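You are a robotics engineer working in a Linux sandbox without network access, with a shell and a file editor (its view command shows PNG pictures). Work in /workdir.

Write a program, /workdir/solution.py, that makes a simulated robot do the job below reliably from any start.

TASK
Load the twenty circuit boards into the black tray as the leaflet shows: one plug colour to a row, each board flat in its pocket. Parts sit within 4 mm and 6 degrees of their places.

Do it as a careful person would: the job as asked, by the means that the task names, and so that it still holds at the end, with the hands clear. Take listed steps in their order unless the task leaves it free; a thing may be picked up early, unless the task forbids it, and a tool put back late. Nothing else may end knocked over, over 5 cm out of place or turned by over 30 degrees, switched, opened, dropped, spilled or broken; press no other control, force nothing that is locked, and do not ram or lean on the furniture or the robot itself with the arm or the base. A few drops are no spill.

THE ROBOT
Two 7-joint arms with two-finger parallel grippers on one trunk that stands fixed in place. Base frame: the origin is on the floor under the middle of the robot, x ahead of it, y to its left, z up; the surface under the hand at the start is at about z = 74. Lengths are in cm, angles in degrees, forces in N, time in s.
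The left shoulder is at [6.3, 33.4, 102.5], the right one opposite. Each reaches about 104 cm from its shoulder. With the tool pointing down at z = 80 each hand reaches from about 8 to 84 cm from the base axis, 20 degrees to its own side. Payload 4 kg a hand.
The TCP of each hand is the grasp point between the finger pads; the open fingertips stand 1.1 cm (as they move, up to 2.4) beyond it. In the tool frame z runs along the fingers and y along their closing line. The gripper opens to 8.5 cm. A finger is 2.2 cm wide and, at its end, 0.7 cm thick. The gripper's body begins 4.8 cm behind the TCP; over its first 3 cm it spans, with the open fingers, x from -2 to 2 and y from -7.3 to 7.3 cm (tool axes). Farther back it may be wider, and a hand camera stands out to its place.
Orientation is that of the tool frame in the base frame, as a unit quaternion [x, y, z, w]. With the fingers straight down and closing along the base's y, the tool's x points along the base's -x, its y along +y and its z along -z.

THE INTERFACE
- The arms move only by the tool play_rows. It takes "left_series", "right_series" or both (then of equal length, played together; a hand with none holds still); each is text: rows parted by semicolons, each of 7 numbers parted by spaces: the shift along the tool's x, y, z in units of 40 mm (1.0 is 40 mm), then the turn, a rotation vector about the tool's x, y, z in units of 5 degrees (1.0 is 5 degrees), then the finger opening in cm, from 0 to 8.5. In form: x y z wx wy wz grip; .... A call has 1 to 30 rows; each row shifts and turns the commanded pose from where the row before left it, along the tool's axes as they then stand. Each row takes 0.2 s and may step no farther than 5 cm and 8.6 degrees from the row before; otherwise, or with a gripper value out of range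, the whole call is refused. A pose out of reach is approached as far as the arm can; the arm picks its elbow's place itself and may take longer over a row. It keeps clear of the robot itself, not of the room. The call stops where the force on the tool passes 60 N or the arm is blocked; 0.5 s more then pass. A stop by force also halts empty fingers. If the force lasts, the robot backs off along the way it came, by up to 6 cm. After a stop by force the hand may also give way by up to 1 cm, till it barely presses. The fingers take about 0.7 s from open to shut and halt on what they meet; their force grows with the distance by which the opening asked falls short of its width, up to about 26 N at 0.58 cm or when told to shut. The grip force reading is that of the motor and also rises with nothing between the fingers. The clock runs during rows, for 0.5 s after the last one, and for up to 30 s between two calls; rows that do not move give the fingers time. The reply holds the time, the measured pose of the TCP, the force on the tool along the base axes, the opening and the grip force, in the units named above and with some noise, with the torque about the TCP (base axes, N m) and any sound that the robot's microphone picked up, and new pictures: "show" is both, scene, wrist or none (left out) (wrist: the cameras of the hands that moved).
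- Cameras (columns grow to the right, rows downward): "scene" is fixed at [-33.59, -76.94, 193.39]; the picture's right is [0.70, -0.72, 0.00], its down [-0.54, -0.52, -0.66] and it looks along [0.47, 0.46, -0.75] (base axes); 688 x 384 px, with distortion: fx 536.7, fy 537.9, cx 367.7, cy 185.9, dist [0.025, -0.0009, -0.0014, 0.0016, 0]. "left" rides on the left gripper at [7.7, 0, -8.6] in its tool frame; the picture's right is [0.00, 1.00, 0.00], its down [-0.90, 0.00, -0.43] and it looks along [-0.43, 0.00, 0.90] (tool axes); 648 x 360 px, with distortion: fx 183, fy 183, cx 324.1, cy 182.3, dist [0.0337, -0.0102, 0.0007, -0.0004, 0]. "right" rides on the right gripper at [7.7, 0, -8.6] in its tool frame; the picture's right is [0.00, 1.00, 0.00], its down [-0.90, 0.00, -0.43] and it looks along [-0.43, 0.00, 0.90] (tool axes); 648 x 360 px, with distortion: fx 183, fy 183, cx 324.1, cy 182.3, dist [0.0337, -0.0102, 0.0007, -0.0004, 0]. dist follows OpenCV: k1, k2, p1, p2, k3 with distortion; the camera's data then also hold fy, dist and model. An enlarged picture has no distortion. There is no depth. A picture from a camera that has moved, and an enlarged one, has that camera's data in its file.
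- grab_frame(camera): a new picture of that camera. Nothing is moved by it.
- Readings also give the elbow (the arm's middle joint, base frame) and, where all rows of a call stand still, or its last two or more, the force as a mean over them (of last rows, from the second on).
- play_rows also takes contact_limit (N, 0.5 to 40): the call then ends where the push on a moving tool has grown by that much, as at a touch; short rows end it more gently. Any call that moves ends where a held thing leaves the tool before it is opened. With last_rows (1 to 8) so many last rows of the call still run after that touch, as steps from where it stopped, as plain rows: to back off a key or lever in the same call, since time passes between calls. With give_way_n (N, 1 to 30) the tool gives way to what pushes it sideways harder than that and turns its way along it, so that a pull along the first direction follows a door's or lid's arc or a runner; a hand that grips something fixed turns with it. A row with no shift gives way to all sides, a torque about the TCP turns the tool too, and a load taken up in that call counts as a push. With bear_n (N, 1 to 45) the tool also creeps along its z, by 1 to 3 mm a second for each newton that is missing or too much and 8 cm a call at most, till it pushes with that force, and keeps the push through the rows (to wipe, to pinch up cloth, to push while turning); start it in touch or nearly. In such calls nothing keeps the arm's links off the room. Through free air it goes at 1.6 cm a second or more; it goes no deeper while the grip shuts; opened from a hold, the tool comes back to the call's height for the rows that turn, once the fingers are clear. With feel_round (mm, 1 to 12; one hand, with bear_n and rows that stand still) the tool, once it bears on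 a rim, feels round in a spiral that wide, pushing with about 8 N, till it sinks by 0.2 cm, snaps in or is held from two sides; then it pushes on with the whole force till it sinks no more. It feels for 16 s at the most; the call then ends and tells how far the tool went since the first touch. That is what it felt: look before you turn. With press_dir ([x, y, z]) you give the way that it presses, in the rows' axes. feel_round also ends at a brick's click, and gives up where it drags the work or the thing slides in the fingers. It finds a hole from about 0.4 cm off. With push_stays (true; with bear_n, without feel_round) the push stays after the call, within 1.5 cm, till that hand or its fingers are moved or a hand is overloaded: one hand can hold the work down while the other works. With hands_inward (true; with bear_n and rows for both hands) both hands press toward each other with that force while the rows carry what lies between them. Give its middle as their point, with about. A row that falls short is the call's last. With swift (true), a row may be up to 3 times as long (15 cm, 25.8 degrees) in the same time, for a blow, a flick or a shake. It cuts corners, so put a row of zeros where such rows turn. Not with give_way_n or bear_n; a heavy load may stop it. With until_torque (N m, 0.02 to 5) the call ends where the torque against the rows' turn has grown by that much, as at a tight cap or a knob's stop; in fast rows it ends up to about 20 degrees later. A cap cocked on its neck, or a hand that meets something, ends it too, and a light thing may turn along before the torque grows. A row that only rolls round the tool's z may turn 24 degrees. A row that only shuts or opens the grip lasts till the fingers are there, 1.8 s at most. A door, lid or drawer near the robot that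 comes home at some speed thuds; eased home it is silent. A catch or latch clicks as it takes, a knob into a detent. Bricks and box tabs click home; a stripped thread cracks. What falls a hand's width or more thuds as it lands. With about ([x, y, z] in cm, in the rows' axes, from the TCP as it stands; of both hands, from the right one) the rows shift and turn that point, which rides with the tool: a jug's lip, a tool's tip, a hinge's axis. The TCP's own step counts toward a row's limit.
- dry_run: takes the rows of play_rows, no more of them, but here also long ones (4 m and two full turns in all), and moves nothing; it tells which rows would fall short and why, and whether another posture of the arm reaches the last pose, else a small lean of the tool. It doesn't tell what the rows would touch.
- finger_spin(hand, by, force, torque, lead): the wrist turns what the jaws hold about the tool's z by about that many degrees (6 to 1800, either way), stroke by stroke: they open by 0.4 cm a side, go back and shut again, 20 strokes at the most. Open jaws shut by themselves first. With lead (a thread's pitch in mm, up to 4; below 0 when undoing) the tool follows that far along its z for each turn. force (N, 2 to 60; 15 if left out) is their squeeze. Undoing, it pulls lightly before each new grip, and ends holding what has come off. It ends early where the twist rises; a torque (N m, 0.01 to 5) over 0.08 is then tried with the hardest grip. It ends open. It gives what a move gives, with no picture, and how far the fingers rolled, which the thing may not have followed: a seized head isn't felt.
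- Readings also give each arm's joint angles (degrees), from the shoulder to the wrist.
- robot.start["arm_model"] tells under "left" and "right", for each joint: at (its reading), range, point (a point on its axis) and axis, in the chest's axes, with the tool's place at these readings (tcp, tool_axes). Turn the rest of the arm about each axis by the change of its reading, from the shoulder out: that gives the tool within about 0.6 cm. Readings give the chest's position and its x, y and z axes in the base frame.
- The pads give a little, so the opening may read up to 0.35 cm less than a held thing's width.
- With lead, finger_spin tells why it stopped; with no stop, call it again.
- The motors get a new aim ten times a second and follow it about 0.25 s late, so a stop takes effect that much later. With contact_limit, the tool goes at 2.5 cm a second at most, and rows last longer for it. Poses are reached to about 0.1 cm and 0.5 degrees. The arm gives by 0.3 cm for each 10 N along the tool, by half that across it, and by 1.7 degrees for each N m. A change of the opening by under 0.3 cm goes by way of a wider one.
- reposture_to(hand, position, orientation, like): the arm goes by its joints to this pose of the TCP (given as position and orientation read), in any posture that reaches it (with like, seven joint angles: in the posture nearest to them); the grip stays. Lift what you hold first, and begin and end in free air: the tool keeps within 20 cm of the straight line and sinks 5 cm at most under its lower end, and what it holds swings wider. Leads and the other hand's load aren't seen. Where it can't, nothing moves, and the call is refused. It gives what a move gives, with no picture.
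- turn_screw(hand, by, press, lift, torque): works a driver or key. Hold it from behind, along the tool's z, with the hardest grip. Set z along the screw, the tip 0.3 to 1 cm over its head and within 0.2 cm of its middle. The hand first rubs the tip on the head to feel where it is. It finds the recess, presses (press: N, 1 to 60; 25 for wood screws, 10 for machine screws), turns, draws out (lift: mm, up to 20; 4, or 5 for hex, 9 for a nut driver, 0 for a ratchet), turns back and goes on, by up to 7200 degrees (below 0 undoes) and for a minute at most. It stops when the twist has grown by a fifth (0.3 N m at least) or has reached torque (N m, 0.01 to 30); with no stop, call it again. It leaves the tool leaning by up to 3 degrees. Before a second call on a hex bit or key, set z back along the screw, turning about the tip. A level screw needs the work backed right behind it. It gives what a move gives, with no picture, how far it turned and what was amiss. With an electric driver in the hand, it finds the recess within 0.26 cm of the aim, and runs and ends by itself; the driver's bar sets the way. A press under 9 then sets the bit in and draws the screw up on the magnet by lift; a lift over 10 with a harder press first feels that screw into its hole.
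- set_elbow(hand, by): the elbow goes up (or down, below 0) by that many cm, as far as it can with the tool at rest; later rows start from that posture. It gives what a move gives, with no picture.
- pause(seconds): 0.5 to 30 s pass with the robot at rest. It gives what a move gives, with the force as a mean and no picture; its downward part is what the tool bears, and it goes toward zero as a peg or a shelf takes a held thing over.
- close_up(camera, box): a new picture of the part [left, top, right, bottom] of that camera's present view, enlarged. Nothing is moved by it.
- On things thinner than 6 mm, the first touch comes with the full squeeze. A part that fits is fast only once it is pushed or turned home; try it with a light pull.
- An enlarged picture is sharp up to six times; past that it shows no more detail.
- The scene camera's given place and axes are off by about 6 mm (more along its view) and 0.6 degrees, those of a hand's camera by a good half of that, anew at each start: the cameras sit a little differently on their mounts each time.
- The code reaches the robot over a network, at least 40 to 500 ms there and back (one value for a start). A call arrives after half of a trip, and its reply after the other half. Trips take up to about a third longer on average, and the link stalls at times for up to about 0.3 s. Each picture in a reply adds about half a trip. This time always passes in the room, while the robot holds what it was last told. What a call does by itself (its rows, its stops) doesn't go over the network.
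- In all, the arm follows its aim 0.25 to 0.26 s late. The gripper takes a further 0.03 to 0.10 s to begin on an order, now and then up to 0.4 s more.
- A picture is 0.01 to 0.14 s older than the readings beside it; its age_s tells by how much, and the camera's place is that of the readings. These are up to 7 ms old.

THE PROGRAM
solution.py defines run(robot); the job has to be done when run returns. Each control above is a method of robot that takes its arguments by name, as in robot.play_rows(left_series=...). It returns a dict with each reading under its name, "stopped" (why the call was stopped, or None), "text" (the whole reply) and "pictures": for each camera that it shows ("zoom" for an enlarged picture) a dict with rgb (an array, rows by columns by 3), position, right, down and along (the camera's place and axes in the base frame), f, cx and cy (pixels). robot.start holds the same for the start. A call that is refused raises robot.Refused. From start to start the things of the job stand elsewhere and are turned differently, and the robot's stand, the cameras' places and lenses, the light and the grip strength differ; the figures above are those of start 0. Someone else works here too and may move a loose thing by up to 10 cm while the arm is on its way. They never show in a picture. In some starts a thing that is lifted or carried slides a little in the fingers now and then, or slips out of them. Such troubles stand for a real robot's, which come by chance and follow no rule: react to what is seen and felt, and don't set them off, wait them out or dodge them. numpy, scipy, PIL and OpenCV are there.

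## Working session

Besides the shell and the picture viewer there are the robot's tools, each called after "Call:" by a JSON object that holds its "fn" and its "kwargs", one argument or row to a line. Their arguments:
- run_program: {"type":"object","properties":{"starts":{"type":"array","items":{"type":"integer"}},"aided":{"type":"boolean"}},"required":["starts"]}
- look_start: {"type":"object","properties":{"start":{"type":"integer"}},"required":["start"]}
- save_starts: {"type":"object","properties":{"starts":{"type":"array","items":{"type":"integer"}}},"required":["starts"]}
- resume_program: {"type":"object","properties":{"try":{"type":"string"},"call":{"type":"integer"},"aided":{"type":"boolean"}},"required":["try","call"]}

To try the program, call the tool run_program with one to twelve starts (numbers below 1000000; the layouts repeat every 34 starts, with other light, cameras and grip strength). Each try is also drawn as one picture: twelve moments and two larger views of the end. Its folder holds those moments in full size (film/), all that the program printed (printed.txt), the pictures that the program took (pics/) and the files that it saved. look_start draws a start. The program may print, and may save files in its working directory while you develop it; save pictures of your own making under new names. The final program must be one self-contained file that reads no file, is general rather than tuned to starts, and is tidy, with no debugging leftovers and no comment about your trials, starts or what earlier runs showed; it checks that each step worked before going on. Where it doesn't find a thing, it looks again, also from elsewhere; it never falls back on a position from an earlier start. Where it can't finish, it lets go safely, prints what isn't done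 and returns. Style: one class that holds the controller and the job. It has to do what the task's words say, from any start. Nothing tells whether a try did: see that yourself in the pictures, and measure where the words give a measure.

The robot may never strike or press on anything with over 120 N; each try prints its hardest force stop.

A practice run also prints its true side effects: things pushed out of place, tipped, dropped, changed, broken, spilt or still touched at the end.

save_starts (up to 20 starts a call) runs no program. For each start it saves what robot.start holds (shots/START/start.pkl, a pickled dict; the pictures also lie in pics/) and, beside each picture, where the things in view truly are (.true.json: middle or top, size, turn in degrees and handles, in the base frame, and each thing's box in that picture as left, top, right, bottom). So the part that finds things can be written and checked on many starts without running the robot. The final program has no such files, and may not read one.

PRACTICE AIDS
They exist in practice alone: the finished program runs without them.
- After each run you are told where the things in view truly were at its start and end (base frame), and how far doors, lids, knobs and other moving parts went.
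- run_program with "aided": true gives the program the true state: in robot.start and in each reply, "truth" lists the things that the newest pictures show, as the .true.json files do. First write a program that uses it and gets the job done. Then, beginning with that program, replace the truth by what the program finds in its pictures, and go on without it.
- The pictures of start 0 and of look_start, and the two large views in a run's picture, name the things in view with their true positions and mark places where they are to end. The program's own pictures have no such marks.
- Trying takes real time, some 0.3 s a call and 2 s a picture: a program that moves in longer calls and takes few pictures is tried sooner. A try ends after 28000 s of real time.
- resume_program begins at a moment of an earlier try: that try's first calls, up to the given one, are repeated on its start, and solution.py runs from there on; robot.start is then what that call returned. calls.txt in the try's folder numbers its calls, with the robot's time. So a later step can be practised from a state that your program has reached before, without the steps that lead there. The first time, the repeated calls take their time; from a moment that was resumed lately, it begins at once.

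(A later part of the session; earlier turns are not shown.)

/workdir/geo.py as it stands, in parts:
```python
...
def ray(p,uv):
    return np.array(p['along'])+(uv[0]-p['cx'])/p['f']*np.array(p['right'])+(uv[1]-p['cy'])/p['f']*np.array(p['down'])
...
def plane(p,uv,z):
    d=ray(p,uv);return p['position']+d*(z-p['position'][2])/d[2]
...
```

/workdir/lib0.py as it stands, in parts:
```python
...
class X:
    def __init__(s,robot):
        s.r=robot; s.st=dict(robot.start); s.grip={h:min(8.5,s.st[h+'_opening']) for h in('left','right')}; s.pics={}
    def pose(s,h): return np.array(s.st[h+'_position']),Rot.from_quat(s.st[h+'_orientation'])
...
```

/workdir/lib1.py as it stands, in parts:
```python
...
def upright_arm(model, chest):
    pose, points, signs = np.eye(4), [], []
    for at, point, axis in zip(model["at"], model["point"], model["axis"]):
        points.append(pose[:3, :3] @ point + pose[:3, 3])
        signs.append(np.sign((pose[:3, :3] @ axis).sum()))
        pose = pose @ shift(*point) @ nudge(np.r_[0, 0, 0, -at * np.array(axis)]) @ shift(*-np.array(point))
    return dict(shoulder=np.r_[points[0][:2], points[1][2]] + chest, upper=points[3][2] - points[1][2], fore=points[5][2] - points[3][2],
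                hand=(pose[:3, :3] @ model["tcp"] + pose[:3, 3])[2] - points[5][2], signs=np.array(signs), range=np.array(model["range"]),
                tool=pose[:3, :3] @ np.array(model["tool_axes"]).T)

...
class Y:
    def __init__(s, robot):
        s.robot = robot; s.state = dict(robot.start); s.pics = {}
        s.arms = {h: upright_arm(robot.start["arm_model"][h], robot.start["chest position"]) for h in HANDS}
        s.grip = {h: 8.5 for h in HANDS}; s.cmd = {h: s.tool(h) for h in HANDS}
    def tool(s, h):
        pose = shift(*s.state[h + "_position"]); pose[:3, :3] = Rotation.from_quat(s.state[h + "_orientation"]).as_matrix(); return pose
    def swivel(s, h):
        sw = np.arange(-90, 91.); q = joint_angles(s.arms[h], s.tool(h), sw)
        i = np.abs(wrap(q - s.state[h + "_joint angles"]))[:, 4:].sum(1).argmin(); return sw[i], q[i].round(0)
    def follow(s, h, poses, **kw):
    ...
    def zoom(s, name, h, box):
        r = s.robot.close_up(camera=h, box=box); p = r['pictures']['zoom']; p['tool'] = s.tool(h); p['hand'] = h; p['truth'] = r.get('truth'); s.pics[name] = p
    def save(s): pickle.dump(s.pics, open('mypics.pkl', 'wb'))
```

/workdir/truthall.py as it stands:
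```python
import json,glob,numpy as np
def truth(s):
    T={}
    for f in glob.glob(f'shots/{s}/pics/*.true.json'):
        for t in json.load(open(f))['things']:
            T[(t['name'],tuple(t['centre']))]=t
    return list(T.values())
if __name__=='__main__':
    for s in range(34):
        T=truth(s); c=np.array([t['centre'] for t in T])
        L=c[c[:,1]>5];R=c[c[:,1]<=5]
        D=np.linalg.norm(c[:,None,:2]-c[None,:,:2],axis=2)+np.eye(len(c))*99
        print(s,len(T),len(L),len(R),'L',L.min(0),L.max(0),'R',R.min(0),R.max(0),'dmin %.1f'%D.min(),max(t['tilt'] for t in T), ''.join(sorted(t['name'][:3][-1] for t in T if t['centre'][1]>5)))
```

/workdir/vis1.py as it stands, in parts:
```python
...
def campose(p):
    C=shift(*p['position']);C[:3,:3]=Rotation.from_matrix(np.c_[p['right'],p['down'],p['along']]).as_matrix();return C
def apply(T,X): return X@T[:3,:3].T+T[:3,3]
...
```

View /workdir/v/a.png

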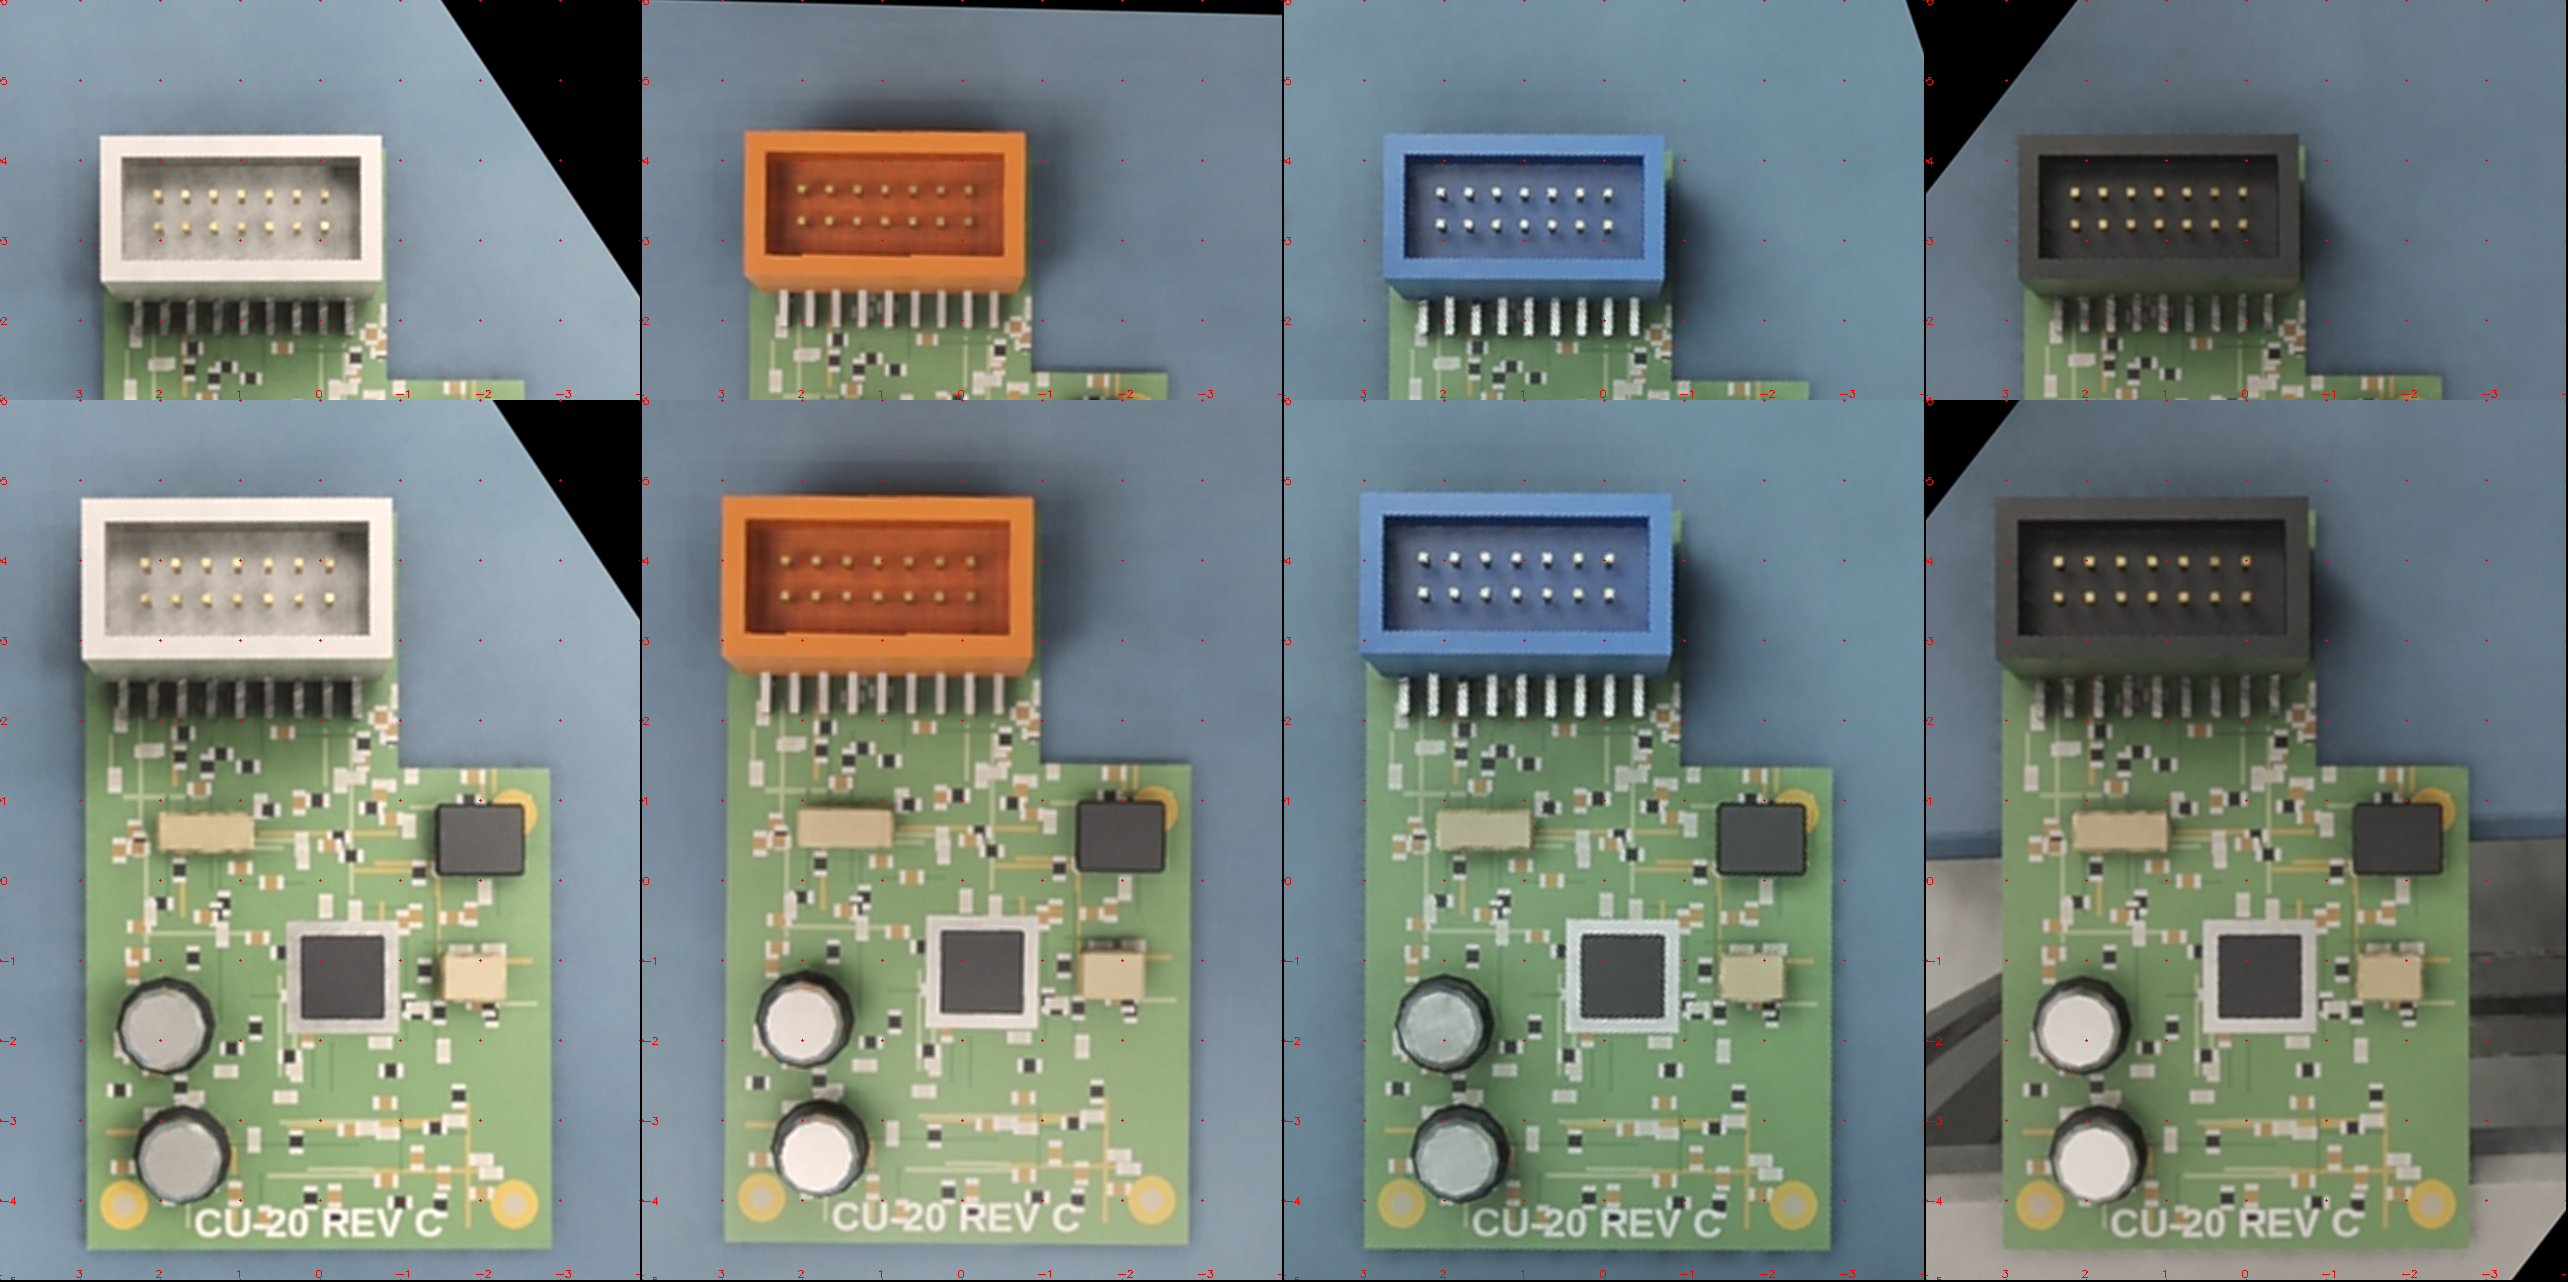

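View /workdir/v/b.png

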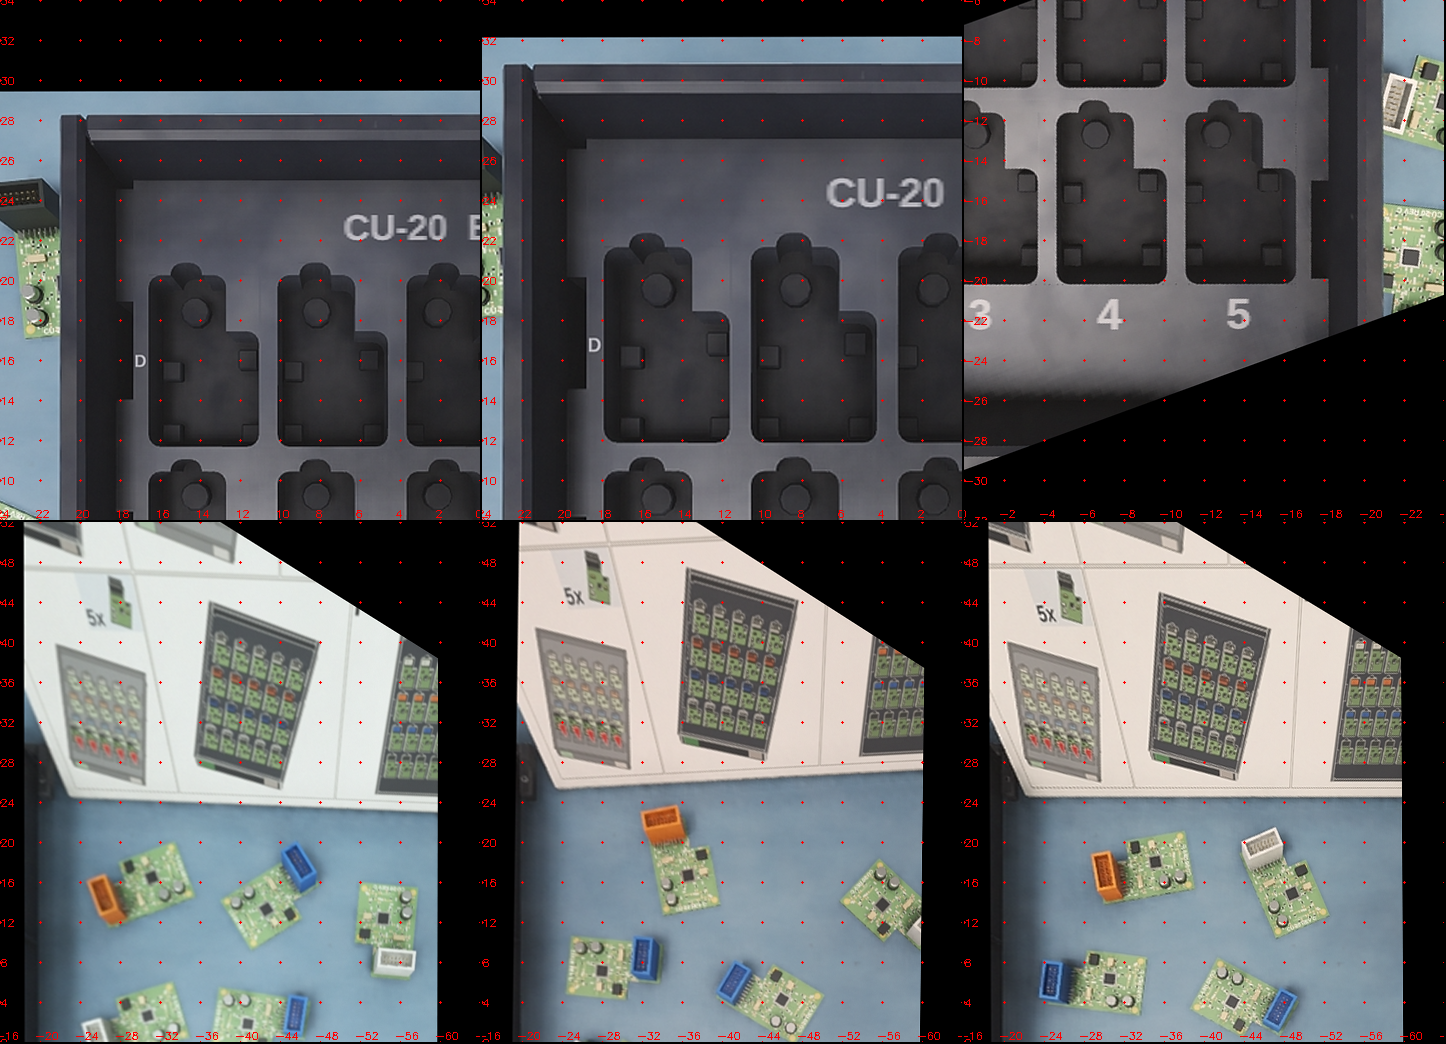

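```bash
cd /workdir; python3 -c "
from geo import *
P=pickle.load(open('runs/003_start0/mypics.pkl','rb'));p=P['leaf']
a,b=plane(p,(147,213),74),plane(p,(416,374),74);e=(b-a)/np.linalg.norm(b-a);print(a,b)
for c,uv in((a,(246,17)),(b,(551,165))):
    d=ray(p,uv);t=p['position']+d*((c-p['position'])@e)/(d@e);print(t,np.degrees(np.arctan2(t[2]-74,np.linalg.norm((t-c)[:2]))))
"
cat > core.py <<'E'
"""Loads the twenty circuit boards into the tray, one plug colour to a row.

The hand cameras are calibrated on the tray's pockets. Each board is then gripped by its plug,
measured in the hand, lowered into a pocket and checked there. Where no one grip suits both the
board's place and a pocket, the board is laid down on the way and gripped anew.

Lengths are in cm and angles in degrees; a pose is a 4 x 4 matrix.
"""
import itertools
from types import SimpleNamespace

import cv2
import numpy as np
from scipy.ndimage import gaussian_filter1d, map_coordinates
from scipy.optimize import least_squares
from scipy.spatial.transform import Rotation

HANDS = ("left", "right")
SIDE = {"left": 1.0, "right": -1.0}

# The leaflet's steps: the rows from the far one to the near one, with all plugs pointing away.
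COLOURS = ("white", "orange", "blue", "black")
COLUMNS = 5

# Tray frame: on the deck amid the pockets, x the way the plugs point.
TABLE_GUESS = 74.0
DECK_HEIGHT, POCKET_DEPTH, RIM_HEIGHT = 4.5, 1.5, 2.9
ROW_PITCH, COLUMN_PITCH = 11.2, 7.36
POCKET_HALF, POCKET_NOTCH = (4.89, 3.14), (1.69, -1.27)
RIM_INNER, RIM_OUTER = (27.1, 19.7), (28.3, 21.0)
EASEL_SLOPE, EASEL_HEIGHT = 2.2, 32.0

# Board frame: under the middle of the board, x toward the plug. A box is (low corner, high corner).
BOARD_HALF, BOARD_NOTCH, BOARD_TOP = (4.6, 2.9), (1.4, -1.0), 0.16
BODY = ((-4.6, -2.9, 0.0), (1.4, 2.9, 0.6))
TAB = ((1.4, -1.0, 0.0), (4.6, 2.9, 0.6))
PLUG = ((2.5, -0.8, 0.0), (4.3, 2.7, 2.4))
CHIP = ((-1.72, -0.82, 0.0), (-0.68, 0.22, 0.3))
COIL = ((0.05, -2.55, 0.0), (0.95, -1.45, 0.5))
CAPACITORS = (((-2.35, 1.28, 0.0), (-1.25, 2.38, 1.1)), ((-3.9, 1.08, 0.0), (-2.8, 2.18, 1.1)))
CERAMICS = (((0.35, 0.8, 0.0), (0.85, 2.0, 0.5)), ((-1.5, -2.3, 0.0), (-0.9, -1.5, 0.5)))
PATTERN_STEP, PATCH_HALF = 0.04, 0.48

# Tool frame.
CAMERA_MOUNT = (7.7, 0.0, -8.6)
CLEAR_VIEW = (140, 0, 508, 204)  # the part of a hand's picture that the fingers leave free
CLEAR_VIEW_LEAN = 6.5            # between the middle of that part and the fingers' direction
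FULL_OPENING, FINGER_HALF = 8.5, 1.1
APPROACH_GAP, RELEASE_GAP, SQUEEZE = 1.4, 0.6, 1.2

MAP_STEP, MAP_LOW, MAP_HIGH = 0.2, (-20.0, -110.0), (130.0, 110.0)


def turn(axis, degrees):
    """Poses that turn about x, y or z (axis 0, 1 or 2)."""
    angle = np.radians(np.asarray(degrees, float))
    pose = np.tile(np.eye(4), angle.shape + (1, 1))
    i, j = (axis + 1) % 3, (axis + 2) % 3
    pose[..., i, i] = pose[..., j, j] = np.cos(angle)
    pose[..., j, i] = np.sin(angle)
    pose[..., i, j] = -np.sin(angle)
    return pose


def shift(x, y, z):
    offset = np.stack(np.broadcast_arrays(x, y, z), -1)
    pose = np.tile(np.eye(4), offset.shape[:-1] + (1, 1))
    pose[..., :3, 3] = offset
    return pose


def raised(pose, height):
    return shift(0.0, 0.0, height) @ pose


def nudge(step):
    """The pose of a shift (three numbers) and a rotation vector (three more)."""
    pose = np.eye(4)
    pose[:3, 3] = step[:3]
    pose[:3, :3] = cv2.Rodrigues(np.radians(step[3:]))[0]
    return pose


def between(start, end):
    """The step, as nudge takes it, that leads from one pose to another."""
    step = np.linalg.inv(start) @ end
    return np.r_[step[:3, 3], Rotation.from_matrix(step[:3, :3]).as_rotvec(degrees=True)]


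def near(one, other, distance, angle):
    step = between(one, other)
    return np.linalg.norm(step[:3]) <= distance and np.linalg.norm(step[3:]) <= angle


def moved(pose, points):
    return np.asarray(points, float) @ pose[:3, :3].T + pose[:3, 3]


def wrap(degrees):
    return (degrees + 180.0) % 360.0 - 180.0


def bearing(vector):
    return np.degrees(np.arctan2(vector[..., 1], vector[..., 0]))


def arccos(value):
    return np.degrees(np.arccos(np.clip(value, -1.0, 1.0)))


def yaw_of(pose):
    """The part of a pose's rotation that is about the vertical."""
    return np.degrees(np.arctan2(pose[..., 1, 0] - pose[..., 0, 1], pose[..., 0, 0] + pose[..., 1, 1]))


def corners(box, margin=0.0):
    grow = np.array([margin, margin, 0.0])
    return np.array(list(itertools.product(*zip(box[0] - grow, box[1] + grow))))


def skin(box, spacing):
    """Points all over the faces of a box."""
    lines = [np.linspace(a, b, int(np.ceil(abs(b - a) / spacing)) + 1) for a, b in zip(*box)]
    points = np.stack(np.meshgrid(*lines), -1).reshape(-1, 3)
    return points[((points == box[0]) | (points == box[1])).any(1)]


def grid(low, high, step, z):
    """Points on a level plane: x grows along the rows, y along the columns."""
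    xs, ys = (np.arange(a, b + step / 2, step) for a, b in zip(low, high))
    return np.stack(np.broadcast_arrays(xs[:, None], ys[None, :], z), -1)


DOWN = turn(1, 180.0)


# ---------------------------------------------------------------- the arm and the hand

def arm_geometry(model, chest):
    """Link lengths and joint senses, found by turning the arm's model back to its upright posture."""
    pose, points, senses = np.eye(4), [], []
    for reading, point, axis in zip(model["at"], np.array(model["point"]), np.array(model["axis"])):
        points.append(moved(pose, point))
        senses.append(np.sign((pose[:3, :3] @ axis).sum()))
        pose = pose @ shift(*point) @ nudge(np.r_[0.0, 0.0, 0.0, -reading * axis]) @ shift(*-point)
    return SimpleNamespace(
        shoulder=np.r_[points[0][:2], points[1][2]] + chest,
        upper=points[3][2] - points[1][2],
        fore=points[5][2] - points[3][2],
        hand=moved(pose, model["tcp"])[2] - points[5][2],
        senses=np.array(senses),
        tool=pose[:3, :3] @ np.array(model["tool_axes"]).T)


def wrist_of(arm, poses):
    """The wrist's place, from the shoulder, for poses of the tool."""
    return poses[..., :3, 3] - arm.hand * poses[..., :3, 2] - arm.shoulder


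def posture(arm, poses):
    """The easiest posture for each pose of the tool. Its cost is infinite where there is none."""
    def euler(m):
        return bearing(m[..., :2, 2]), arccos(m[..., 2, 2]), bearing(m[..., 2, :2] * [-1, 1])

    swivel = np.arange(-45.0, 46.0, 15.0).reshape((-1,) + (1,) * (poses.ndim - 2))
    wrist = wrist_of(arm, poses)
    span, a, b = np.linalg.norm(wrist, axis=-1), arm.upper, arm.fore
    q4 = arccos((span ** 2 - a * a - b * b) / (2 * a * b))
    upper = (turn(2, bearing(wrist)) @ turn(1, arccos(wrist[..., 2] / span)) @ turn(2, swivel)
             @ turn(1, -arccos((a * a + span ** 2 - b * b) / (2 * a * span))))
    q1, q2, q3 = euler(upper)
    back = np.abs(q3) > 90
    q1, q2, q3 = wrap(q1 + 180 * back), np.where(back, -q2, q2), wrap(q3 + 180 * back)
    fore = (upper @ turn(1, q4))[..., :3, :3]
    q5, q6, q7 = euler(np.swapaxes(fore, -1, -2) @ poses[..., :3, :3] @ arm.tool.T)
    room = np.stack(np.broadcast_arrays(165 - abs(q1), 118 - abs(q2), q4 - 20, 139 - q4,
                                        130 - abs(q5), q6 - 15, 110 - q6, 167 - abs(q7)))
    cost = (np.clip(1 - room / 20, 0, 1) ** 2).sum(0) + (swivel / 50) ** 2
    cost[room.min(0) < 0] = np.inf
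    table = np.stack(np.broadcast_arrays(q1, q2, q3, q4, q5, q6, q7, upper[..., 2, 2], cost), -1)
    best = np.take_along_axis(table, cost.argmin(0)[None, ..., None], 0)[0]
    return SimpleNamespace(joints=best[..., :7] * arm.senses, cost=best[..., 8],
                           elbow_height=arm.shoulder[2] + a * best[..., 7])


def twist_of(arm, poses):
    """How far the tool is turned from having its camera on the side away from the shoulder."""
    return wrap(yaw_of(poses @ DOWN) - bearing(wrist_of(arm, poses)) - 180.0)


def sweep(arm, start, end, yaw, count):
    """Poses on a way on which the wrist swings round the shoulder and the tool turns by about yaw."""
    change = end @ np.linalg.inv(start)
    yaw += wrap(yaw_of(change) - yaw)
    lean = Rotation.from_matrix((turn(2, -yaw) @ change)[:3, :3]).as_rotvec()
    share = np.linspace(0.0, 1.0, count)
    poses = turn(2, yaw * share)
    leans = Rotation.from_rotvec(share[:, None] * lean).as_matrix()
    poses[:, :3, :3] = poses[:, :3, :3] @ leans @ start[:3, :3]
    ends = [(np.arctan2(y, x), np.hypot(x, y), z) for x, y, z in wrist_of(arm, np.array([start, end]))]
    angle, radius, height = np.linspace(*ends, count).T
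    wrists = np.c_[radius * np.cos(angle), radius * np.sin(angle), height]
    poses[:, :3, 3] = arm.shoulder + wrists + arm.hand * poses[:, :3, 2]
    return poses


def drawn_in(arm, pose, upright):
    """The pose with the wrist at mid reach, where the tool can turn most freely."""
    wrist = wrist_of(arm, pose)
    wrist[:2] *= 50.0 / np.hypot(*wrist[:2])
    result = turn(2, yaw_of(pose @ DOWN)) @ DOWN if upright else pose.copy()
    result[:3, 3] = arm.shoulder + wrist + arm.hand * result[:3, 2]
    result[2, 3] = pose[2, 3]
    return result


def paced(poses, stride=4.5):
    """One pose to a row along a way, with a gentle start and end."""
    steps = np.array([between(a, b) for a, b in zip(poses, poses[1:])])
    rows = np.maximum(np.linalg.norm(steps[:, :3], axis=1) / stride,
                      np.linalg.norm(steps[:, 3:], axis=1) / 8.0)
    marks = np.r_[0.0, np.cumsum(rows + 1e-6)]
    if marks[-1] < 0.3:
        return [poses[-1]]
    speeds = np.r_[1, 2, np.full(max(int(np.ceil(marks[-1])) - 2, 0), 3), 2, 1]
    places = np.interp(np.cumsum(speeds[:-1]) / speeds.sum() * marks[-1], marks, np.arange(len(marks)))
    return [poses[int(at)] @ nudge(steps[int(at)] * (at % 1)) for at in places] + [poses[-1]]


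def fingertip(opening):
    """How far the fingertips stand beyond the TCP."""
    return np.sqrt(5.7 ** 2 - (opening / 2 - 0.6) ** 2) - 3.28


def hand_points(narrow, wide):
    """Points on the hand, in the tool frame, for fingers that move between two openings."""
    tip, half = fingertip(narrow), wide / 2
    finger = np.vstack([skin(((-FINGER_HALF, narrow / 2, tip - 0.7), (FINGER_HALF, half + 0.7, tip)), 0.75),
                        skin(((-FINGER_HALF, half, tip - 4.3), (FINGER_HALF, half + 1.3, tip - 0.7)), 1.2),
                        skin(((-1.5, half - 0.5, -4.0), (1.5, half + 3.2, tip - 4.3)), 1.3)])
    body = [((-2.3, -7.2, -10.0), (2.3, 7.2, -4.0)), ((-4.2, -4.8, -22.0), (4.2, 4.8, -10.0)),
            ((6.0, -1.8, -12.0), (10.2, 1.8, -8.2)), ((-5.9, -2.1, -12.0), (-3.0, 2.1, -8.0)),
            ((4.2, -5.2, -17.0), (8.0, 5.2, -13.8))]
    return np.vstack([finger, finger * [1, -1, 1]] + [skin(box, 1.7) for box in body])


def grip_table():
    """All the ways to hold a plug. The plain ones come first; the others are shallower or askew."""
    pad = grid((-FINGER_HALF, -3.0), (FINGER_HALF, 0.0), 0.1, 0.0).reshape(-1, 3)[:, [0, 2, 1]]
    middle, size = np.mean(PLUG, 0), np.ptp(PLUG, axis=0)
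    plain = list(itertools.product(((0, 0.0), (90, 0.3), (180, 0.5), (270, 0.3)), range(-55, 56, 5)))
    entries = []
    for skew, (height, shallow) in itertools.product((0, -12, 12, -24, 24),
                                                     ((1.15, 0.0), (1.4, 4.0), (1.65, 8.0))):
        for index, ((side, view), lean) in enumerate(plain):
            width = size[0] if side % 180 else size[1]
            tool = turn(1, lean) @ DOWN @ shift(0.0, 0.0, -fingertip(width))
            along, _, up = moved(turn(1, lean) @ DOWN, pad).T
            touching = up - up.min() + height < size[2]
            pose = (shift(middle[0], middle[1], height - up.min()) @ turn(2, side + skew)
                    @ shift(-along[touching].mean(), 0.0, 0.0) @ tool)
            entries.append((pose, width, view + (lean / 35) ** 2 + shallow + abs(skew) / 2, index))
    pose, width, cost, kind = map(np.array, zip(*entries))
    return SimpleNamespace(pose=pose, width=width, cost=cost, kind=kind, plain=len(plain))


# ---------------------------------------------------------------- pictures

def project(view, points, camera=None):
    camera = view.camera if camera is None else camera
    local = (points - camera[:3, 3]) @ camera[:3, :3]
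    return local[..., :2] / np.maximum(local[..., 2:], 0.1) * view.focal + view.centre


def sample(view, image, points):
    """The values of one of a view's images at points in the room; not a number outside it."""
    pixels = project(view, points)
    return map_coordinates(image, [pixels[..., 1], pixels[..., 0]], order=1, cval=np.nan)


def greenness(rgb):
    red, green, blue = np.moveaxis(np.log(rgb + 12.0), -1, 0)
    return np.clip(np.minimum(green - blue, green - red + 0.12), 0.04, 0.25).astype(np.float32)


def blurred(image, sigma):
    return cv2.GaussianBlur(image, (0, 0), sigma)


def find_edges(view, image, points, normals, reach, least):
    """Looks along each level normal for the steepest rise of the image.

    Gives which points have one, its pixel, and the direction across it in the picture."""
    tangents = np.cross([0.0, 0.0, 1.0], normals)
    across, step = np.linspace(-reach, reach, 41, retstep=True)
    strips = (points[:, None, None] + across[:, None, None] * normals[:, None, None]
              + np.linspace(-0.25, 0.25, 7)[:, None] * tangents[:, None, None])
    profiles = sample(view, image, strips).mean(2)
    slopes = gaussian_filter1d(profiles, max(1.0, 0.04 / step), axis=1, order=1, mode="nearest") / step
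    best = np.nan_to_num(slopes).argmax(1)
    found = (slopes.max(1) > least) & (best > 1) & (best < len(across) - 2)
    places = (points + across[best, None] * normals)[found]
    pixels = project(view, places)
    along = project(view, places + 0.1 * tangents[found]) - pixels
    return found, pixels, along[:, ::-1] * [-1, 1] / np.linalg.norm(along, axis=1, keepdims=True)


def outline(half, notch):
    """Points on the straight stretches of a board's or a pocket's outline, and the outward normals."""
    (long, wide), (notch_x, notch_y) = half, notch
    marks = np.array([(x, wide, 0, 0, 1, 0) for x in np.linspace(-3.5, 3.6, 6)]
                     + [(x, -wide, 0, 0, -1, 0) for x in np.linspace(-3.5, 0.4, 4)]
                     + [(x, notch_y, 0, 0, -1, 0) for x in (2.4, 3.6)]
                     + [(-long, y, 0, -1, 0, 0) for y in np.linspace(-1.9, 1.9, 5)]
                     + [(notch_x, -1.9, 0, 1, 0, 0), (long, -0.35, 0, 1, 0, 0), (long, 2.2, 0, 1, 0, 0)])
    return marks[:, :3], marks[:, 3:]


def pocket_middles():
    """The pockets in the tray frame, row by row in the leaflet's order."""
    return np.array([((1.5 - row) * ROW_PITCH, (2 - column) * COLUMN_PITCH, 0.0)
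                     for row in range(len(COLOURS)) for column in range(COLUMNS)])


def inside(points, box, margin=0.0):
    low, high = np.array(box)[:, :2]
    return ((points[..., :2] >= low - margin) & (points[..., :2] <= high + margin)).all(-1)


def spot_tray(views, deck):
    """Where the grid of dark pockets fits the views best: its score (0 to 1) and its pose."""
    step, low, half = 0.25, np.array([5.0, -65.0]), np.array([30.0, 27.0])
    ground = grid(low, (120.0, 65.0), step, deck)
    contrast, seen = 0.0, 0
    for view in views:
        light = np.log(sample(view, view.grey, ground) + 10.0)
        valid = np.isfinite(light)
        mean = blurred(np.nan_to_num(light), 8) / np.maximum(blurred(valid.astype(np.float32), 8), 1e-3)
        contrast, seen = contrast + np.nan_to_num(np.clip((light - mean) / 0.15, -1, 1)), seen + valid
    contrast = (contrast / np.maximum(seen, 1)).astype(np.float32)
    pitch = np.array([ROW_PITCH, COLUMN_PITCH])
    extent = pitch * [len(COLOURS), COLUMNS] / 2
    results = []
    for yaw in np.arange(-20.0, 20.5):
        local = moved(turn(2, -yaw), grid(-half, half, step, 0.0))[..., :2]
        cell = (local + extent) % pitch - pitch / 2
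        notch = (cell[..., 0] > POCKET_NOTCH[0]) & (cell[..., 1] < POCKET_NOTCH[1])
        dark = (abs(cell) < POCKET_HALF).all(-1) & ~notch & (abs(local) < extent).all(-1)
        light = (abs(local) < extent + 0.5).all(-1) & ~dark
        kernel = (light / light.sum() - dark / dark.sum()).astype(np.float32) / 2
        _, score, _, (column, row) = cv2.minMaxLoc(cv2.matchTemplate(contrast, kernel, cv2.TM_CCORR))
        results.append((score, shift(*(low + half + step * np.array([row, column])), deck) @ turn(2, yaw)))
    return max(results, key=lambda result: result[0])


def fit_tray(views, guess):
    """Fits the tray's pose and the errors of both cameras' mounts to the pockets' edges.

    Also gives, for each pocket, the share of its outline that a view confirms."""
    marks, normals = outline(POCKET_HALF, POCKET_NOTCH)
    middles = pocket_middles()
    marks, normals = (middles[:, None] + marks).reshape(-1, 3), np.tile(normals, (len(middles), 1))

    def unpack(values):
        tray = guess @ shift(*values[:3]) @ turn(2, values[3])
        return tray, {"left": nudge(values[4:10]), "right": nudge(values[10:16])}

    def misses(values):
        tray, mounts = unpack(values)
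        return [((project(view, moved(tray, marks[found]), view.given @ mounts[view.hand]) - pixels)
                 * across).sum(1) for view, (found, pixels, across) in zip(views, edges)]

    values = np.zeros(16)
    for reach in (1.2, 0.8, 0.5, 0.3, 0.15, 0.15):
        tray, mounts = unpack(values)
        edges = []
        for view in views:
            view.camera = view.given @ mounts[view.hand]
            edges.append(find_edges(view, view.grey, moved(tray, marks), normals @ tray[:3, :3].T, reach, 20))
        values = least_squares(lambda v: np.concatenate(misses(v) + [v[4:]]), values,
                               loss="cauchy", f_scale=max(0.3, 3 * reach - 0.3), max_nfev=30).x
    confirmed = np.zeros(len(marks), bool)
    for (found, _, _), miss in zip(edges, misses(values)):
        confirmed[found] |= abs(miss) < 0.7
    return (*unpack(values), confirmed.reshape(len(middles), -1).mean(1))


def spot_easel(views, low, high, table):
    """The foot of a bright sheet that stands across an area of the mat: a pose on it, or None."""
    middle, half = (low + high) / 2, (high - low) / 2
    best, foot = 0.3, None
    for yaw in np.arange(-15.0, 15.5):
        frame = shift(*middle, table) @ turn(2, yaw)
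        ground = moved(frame, grid(-half, half, 0.4, 0.0))
        red = np.array([np.log(sample(view, view.rgb[..., 0], ground) + 10.0) for view in views])
        rises = np.median(np.nan_to_num(red[:, 2:] - red[:, :-2]).max(0), axis=1)
        if rises.max() > best:
            first = np.argmax(rises > 0.8 * rises.max())
            best, foot = rises.max(), frame @ shift(0.4 * (first + 1) - half[0], 0.0, 0.0)
    return foot


def spot_boards(view, middle, level, least=0.5):
    """Rough poses of the boards that lie at a level around a place, each with a score (0 to 1)."""
    step, half = 0.2, np.array([4.4, 4.4])
    ground = grid(middle[:2] - 32.0, middle[:2] + 32.0, step, level + BOARD_TOP)
    window = grid(-half, half, step, 0.0)
    body = np.mean(BODY, 0) * [1, 1, 0]
    green, grey = sample(view, greenness(view.rgb), ground), np.log(sample(view, view.grey, ground) + 10.0)
    channels = []
    for image, radius, floor in ((np.nan_to_num(green, nan=0.04), 4.4, 0.02), (np.nan_to_num(grey), 2.8, 0.05)):
        image = blurred(image, 0.8)
        disc = np.linalg.norm(window, axis=-1) <= radius
        weight = (disc / disc.sum()).astype(np.float32)
        variance = cv2.filter2D(image ** 2, -1, weight) - cv2.filter2D(image, -1, weight) ** 2
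        channels.append((image, disc, np.sqrt(np.maximum(variance, 0) + floor ** 2)))
    yaws, scores = np.arange(0.0, 360.0, 6.0), []
    for yaw in yaws:
        local = moved(turn(2, -yaw), window) + body
        dark = inside(local, CHIP) | inside(local, COIL)
        bright = (inside(local, CHIP, 0.2) | inside(local, CERAMICS[0]) | inside(local, CERAMICS[1])) & ~dark
        covered = dark | bright | inside(local, PLUG, 0.3) | np.any([inside(local, c) for c in CAPACITORS], 0)
        drawings = ((inside(local, BODY) | inside(local, TAB)) & ~covered, 0.4 * bright - dark)
        score = 0.0
        for drawing, (image, disc, spread) in zip(drawings, channels):
            drawing = blurred(drawing.astype(np.float32), 1.1)
            kernel = disc * (drawing - drawing[disc].mean()) / drawing[disc].std() / disc.sum()
            score = score + cv2.filter2D(image, -1, kernel.astype(np.float32)) / spread / 2
        scores.append(score)
    best, which = np.max(scores, 0), np.argmax(scores, 0)
    best[cv2.dilate(np.isnan(grey).astype(np.uint8), channels[0][1].astype(np.uint8)) > 0] = 0
    found = []
    while best.max() > least:
        at = np.unravel_index(best.argmax(), best.shape)
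        found.append((best[at], shift(*ground[at][:2], level) @ turn(2, yaws[which[at]]) @ shift(*-body)))
        best[np.linalg.norm(ground - ground[at], axis=-1) < 4.5] = 0
    return found


def plug_shades(view, pose):
    """How much redder and how much lighter than its board a plug looks."""
    top = moved(pose, grid(np.add(PLUG[0], 0.12)[:2], np.add(PLUG[1], -0.12)[:2], 0.13, PLUG[1][2] - 0.3))
    board = moved(pose, grid((-4.0, -2.0), (0.5, 2.5), 0.2, BOARD_TOP))
    shades = []
    for points in (top, board):
        rgb = np.stack([sample(view, view.rgb[..., i], points).ravel() for i in range(3)], -1)
        shades.append(rgb[np.isfinite(rgb[:, 0])])
    plug, board = shades
    if len(plug) < top[..., 0].size / 2 or not len(board):
        return None
    board = board[greenness(board) >= np.percentile(greenness(board), 70)]
    difference = np.log(np.median(plug, 0) + 10.0) - np.log(np.median(board, 0) + 10.0)
    return difference[0] - difference[2], difference.mean()


def plug_colour(view, pose):
    shades = plug_shades(view, pose)
    if shades is None:
        return None
    redder, lighter = shades
    if redder > 0.25:
        return "orange"
    if redder < -0.48:
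        return "blue"
    return "white" if lighter > -0.05 else "black"


def learn_pattern(view, guess):
    """Takes the print of a board that lies flat, squared up by its outline. None if that is not seen."""
    marks, normals = outline(BOARD_HALF, BOARD_NOTCH)
    free = marks[:, 0] < PLUG[0][0] - 0.5
    marks, normals, pose = marks[free] + [0.0, 0.0, BOARD_TOP], normals[free], guess
    green = view.rgb @ np.float32([-0.3, 1.0, -0.7])

    def misses(values):
        return ((project(view, moved(pose @ shift(*values[:2], 0.0) @ turn(2, values[2]), marks[found]))
                 - pixels) * across).sum(1)

    for reach in (0.7, 0.3, 0.15):
        found, pixels, across = find_edges(view, green, moved(pose, marks), -normals @ pose[:3, :3].T, reach, 30)
        if found.mean() < 0.7:
            return None
        fit = least_squares(misses, np.zeros(3), loss="cauchy", f_scale=4 * reach)
        pose = pose @ shift(*fit.x[:2], 0.0) @ turn(2, fit.x[2])
    if (abs(fit.fun) < 1.2).sum() < 0.8 * len(marks):
        return None
    half = np.array(BOARD_HALF)
    points = grid(-half, half, PATTERN_STEP, BOARD_TOP)
    image = sample(view, view.grey, moved(pose, points))
    if np.isnan(image).any():
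        return None
    flat = (inside(points, BODY) | inside(points, TAB)) & (points[..., 0] < PLUG[0][0] - 0.4)
    features = find_features(image, points, flat)
    for part in (COIL, *CAPACITORS, *CERAMICS):
        flat &= ~inside(points, part)
    size = 2 * round(PATCH_HALF / PATTERN_STEP) + 1
    usable = cv2.erode((flat & ~inside(points, CHIP)).astype(np.uint8), np.ones((size + 2,) * 2), borderValue=0)
    patches = []
    for row, column in np.argwhere(usable):
        if usable[row, column]:
            cv2.circle(usable, (int(column), int(row)), size // 2, 0, -1)
            patches.append((points[row, column], cv2.getRectSubPix(image, (size, size), (float(column), float(row)))))
    return SimpleNamespace(patches=patches, features=features)


def find_features(image, points, mask):
    """Distinct spots of a squared-up image: their points and their descriptors."""
    image = np.nan_to_num(image)
    image = np.clip(128 + 2 * (image - blurred(image, 12)), 0, 255).astype(np.uint8)
    spots, descriptors = cv2.SIFT_create(contrastThreshold=0.02).detectAndCompute(image, mask.astype(np.uint8))
    return np.array([points[round(spot.pt[1]), round(spot.pt[0])] for spot in spots]), descriptors


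def solve_pose(view, start, points, pixels, expected, slack, tolerance):
    """The pose that puts points at their pixels, and which of them it fits within the tolerance (cm)."""
    unit = tolerance * view.focal / np.linalg.norm(start[:3, 3] - view.camera[:3, 3])

    def misses(step):
        return np.r_[(project(view, moved(expected @ nudge(step), points)) - pixels).ravel() / unit, step / slack]

    fit = least_squares(misses, between(expected, start), loss="cauchy", f_scale=0.4,
                        x_scale=[1, 1, 1, 15, 15, 15], max_nfev=40)
    return expected @ nudge(fit.x), np.linalg.norm(fit.fun[:-6].reshape(-1, 2), axis=1) < 1


def match_features(view, pattern, guess, slack):
    """A better guess of a board's pose from the features of its print, or None."""
    points = grid((-8.0, -6.4), (5.6, 6.4), PATTERN_STEP, BOARD_TOP)
    image = sample(view, view.grey, moved(guess, points))
    places, descriptors = find_features(image, points, np.isfinite(image))
    if len(places) < 6:
        return None
    known, known_descriptors = pattern.features
    pairs = [(best.trainIdx, best.queryIdx)
             for best, second in cv2.BFMatcher().knnMatch(descriptors, known_descriptors, k=2)
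             if best.distance < 0.82 * second.distance]
    if len(pairs) < 6:
        return None
    known, places = known[[a for a, _ in pairs]], places[[b for _, b in pairs]]
    affine, agree = cv2.estimateAffine2D(np.float32(known[:, :2]), np.float32(places[:, :2]),
                                         ransacReprojThreshold=0.2)
    if affine is None or agree.sum() < 6:
        return None
    agree = agree.ravel() > 0
    start = guess @ shift(*affine[:, 2], 0.0) @ turn(2, yaw_of(affine))
    return solve_pose(view, start, known[agree], project(view, moved(guess, places[agree])), start, slack, 0.15)[0]


def match_patches(view, pattern, guess, slack):
    """Refines a board's pose by small patches of its print. Gives it and how many patches agree."""
    pose, agree = guess, []
    for reach, tolerance in ((0.48, 0.2), (0.28, 0.08), (0.2, 0.04)):
        half = np.full(2, PATCH_HALF + reach)
        window = grid(-half, half, PATTERN_STEP, 0.0)
        points, places = [], []
        for point, patch in pattern.patches:
            image = np.nan_to_num(sample(view, view.grey, moved(pose, point + window)))
            scores = cv2.matchTemplate(blurred(image, 0.7), blurred(patch, 0.8), cv2.TM_CCOEFF_NORMED)
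            _, best, _, (column, row) = cv2.minMaxLoc(scores)
            if best > 0.6 and 0 < min(row, column) and max(row, column) < len(scores) - 1:
                sides = np.array([scores[[row - 1, row + 1], column], scores[row, [column - 1, column + 1]]])
                peak = [row, column] + (sides[:, 1] - sides[:, 0]) / (4 * best - 2 * sides.sum(1) + 1e-6)
                points.append(point)
                places.append(point + np.r_[peak * PATTERN_STEP - reach, 0.0])
        if len(points) < 5:
            return guess, 0
        pose, agree = solve_pose(view, pose, points, project(view, moved(pose, places)), guess, slack, tolerance)
    return pose, int(np.sum(agree))


def fit_board(view, pattern, guess, slack=(4.0, 4.0, 4.0, 60.0, 60.0, 60.0)):
    """The pose of the board that a close view shows at or near the guess, or None."""
    pose, count = match_patches(view, pattern, guess, slack)
    if count < 0.6 * len(pattern.patches):
        better = match_features(view, pattern, guess, slack)
        if better is not None:
            pose, count = max((pose, count), match_patches(view, pattern, better, slack), key=lambda fit: fit[1])
    return pose if count >= 7 else None


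# ---------------------------------------------------------------- the controller and the job

class TrayLoader:
    def __init__(self, robot):
        self.robot = robot
        self.readings = dict(robot.start)
        self.arms = {hand: arm_geometry(robot.start["arm_model"][hand], robot.start["chest position"])
                     for hand in HANDS}
        self.opening = dict.fromkeys(HANDS, FULL_OPENING)
        self.mounts = dict.fromkeys(HANDS, np.eye(4))
        self.parked = set()
        self.grips = grip_table()
        self.table = TABLE_GUESS
        self.tray = None
        self.seats = None      # the pose of a board in each pocket
        self.easels = []
        self.pattern = None
        self.boards = []       # those that lie somewhere: pose, colour, pocket, score, tries
        self.held = None       # the one in a hand: board, hand, width, grip (the tool in the board frame)

    # -------- moving

    def tool(self, hand):
        pose = shift(*self.readings[hand + "_position"])
        pose[:3, :3] = Rotation.from_quat(self.readings[hand + "_orientation"]).as_matrix()
        return pose

    def rows(self, hand, poses):
        steps = [between(a, b) for a, b in zip([self.tool(hand), *poses], poses)]
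        return [" ".join(f"{value:.5f}" for value in (*step[:3] / 4, *step[3:] / 5, self.opening[hand]))
                for step in steps]

    def follow(self, hand, poses, **options):
        """Plays one row to each pose. False if the move was stopped."""
        rows = self.rows(hand, poses)
        for part in np.array_split(rows, -(-len(rows) // 30)):
            reply = self.robot.play_rows(**{hand + "_series": ";".join(part)}, **options)
            self.readings.update(reply)
            if reply["stopped"]:
                return False
        return True

    def straight(self, hand, goal, stride=3.0, **options):
        return self.follow(hand, paced([self.tool(hand), goal], stride), **options)

    def feel_to(self, hand, goal):
        """Goes slowly to the goal and stops at a touch."""
        return self.straight(hand, goal, 0.5, contact_limit=6)

    def settle(self, hand, goal, points, tolerance):
        """Corrects the tool until points that ride with it stand over their places."""
        for _ in range(4):
            error = moved(self.tool(hand), points) - moved(goal, points)
            if abs(error[:, :2]).max() < tolerance and abs(error[:, 2]).max() < 0.2:
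                break
            if not self.straight(hand, goal):
                return False
        return True

    def set_fingers(self, hand, opening):
        self.opening[hand] = opening
        self.follow(hand, [self.tool(hand)] * 2)

    def height_map(self, without=None):
        """The height of whatever stands on each spot of the table."""
        ground = grid(MAP_LOW, MAP_HIGH, MAP_STEP, self.table)
        heights = ground[..., 2].astype(np.float32)
        for foot in self.easels:
            local = moved(np.linalg.inv(foot), ground)
            heights += np.clip((local[..., 0] + 0.6) * EASEL_SLOPE, 0, EASEL_HEIGHT) * (abs(local[..., 1]) < 23)
        blocks = [(shift(*arm.shoulder), ((-5.0, -5.0, 0.0), (5.0, 5.0, 0.0)), 1.0) for arm in self.arms.values()]
        if self.tray is not None:
            (x_in, y_in), (x_out, y_out) = RIM_INNER, RIM_OUTER
            blocks.append((self.tray, ((-x_out, -y_out, 0.0), (x_out, y_out, 0.0)), 0.0))
            for frame in (self.tray, self.tray @ turn(2, 180.0)):
                blocks.append((frame, ((x_in, -y_out, 0.0), (x_out, y_out, RIM_HEIGHT)), 0.1))
                blocks.append((frame, ((-x_out, y_in, 0.0), (x_out, y_out, RIM_HEIGHT)), 0.1))
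        for board in self.boards:
            if board is not without:
                blocks += [(board.pose, box, 0.2) for box in (BODY, TAB, PLUG, *CAPACITORS)]
        for frame, box, margin in blocks:
            points = moved(frame, corners(box, margin))
            cells = np.int32(np.round((points[:, :2] - MAP_LOW) / MAP_STEP)).clip(0, np.array(heights.shape) - 1)
            (top, left), (bottom, right) = cells.min(0), cells.max(0) + 1
            area = heights[top:bottom, left:right]
            shape = cv2.convexHull(np.int32(cells - [top, left])[:, ::-1].copy())
            np.maximum(area, cv2.fillConvexPoly(np.zeros_like(area), shape, points[:, 2].max()), out=area)
        return heights

    @staticmethod
    def clearance(heights, poses, points):
        """For each pose, how far points that ride with it stay above the height map."""
        flat, gaps = np.float32(poses.reshape(-1, 4, 4)), []
        for part in np.array_split(flat, len(flat) // 500 + 1):
            x, y, z = np.swapaxes(part[:, :3, :3] @ np.float32(points.T) + part[:, :3, 3:], 0, 1)
            rows = np.int32((x - MAP_LOW[0]) / MAP_STEP + 0.5).clip(0, heights.shape[0] - 1)
            columns = np.int32((y - MAP_LOW[1]) / MAP_STEP + 0.5).clip(0, heights.shape[1] - 1)
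            gaps.append((z - heights[rows, columns]).min(1))
        return np.concatenate(gaps).reshape(poses.shape[:-2])

    def ways(self, hand, goal):
        """Ways from above the tool to above the goal that clear everything, the shortest first."""
        arm, start = self.arms[hand], self.tool(hand)
        joints = self.readings[hand + "_joint angles"] * arm.senses
        twists = []
        for pose, angles in ((start, joints), (goal, posture(arm, goal).joints * arm.senses)):
            wound = -angles[6] - angles[4] * max(np.cos(np.radians(angles[5])), 0.0)
            twists.append(wound + wrap(twist_of(arm, pose) - wound) + bearing(wrist_of(arm, pose)))
        yaw = twists[1] - twists[0]
        points = hand_points(0.0, FULL_OPENING)
        if self.held and self.held.hand == hand:
            board = np.vstack([skin(BODY, 1.5), skin(TAB, 1.5)])
            points = np.vstack([points, moved(np.linalg.inv(self.held.grip), board)])
        heights = cv2.dilate(self.height_map(), np.ones((15, 15), np.uint8))
        for upright in (None, False, True):
            if upright is None:
                way = sweep(arm, start, goal, yaw, 49)
            else:
                first, last = drawn_in(arm, start, upright), drawn_in(arm, goal, upright)
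                way = np.concatenate([sweep(arm, start, first, 0.0, 9)[:-1], sweep(arm, first, last, yaw, 33),
                                      sweep(arm, last, goal, 0.0, 9)[1:]])
            lowest = (way[:, 2, :3] @ points.T).min(1) + way[:, 2, 3]
            level = (lowest + 1.5 - self.clearance(heights, way, points)).max()
            yield raised(way, np.maximum(level - lowest, 0.0))

    def travel(self, hand, goal, may_reposture=True):
        """Up, across and down to the goal, with the other hand out of the way. True if it got there."""
        self.parked.discard(hand)
        for way in self.ways(hand, goal):
            check = self.robot.dry_run(**{hand + "_series": ";".join(self.rows(hand, [*way[::2], goal]))})
            if "fall short" not in check["text"]:
                poses = paced([self.tool(hand), way[0]], 3.0) + paced(way) + paced([way[-1], goal], 3.0)
                if not self.follow(hand, poses):
                    return False
                self.raise_elbow(hand)
                if near(self.tool(hand), goal, 1.0, 3.0):
                    return True
                break
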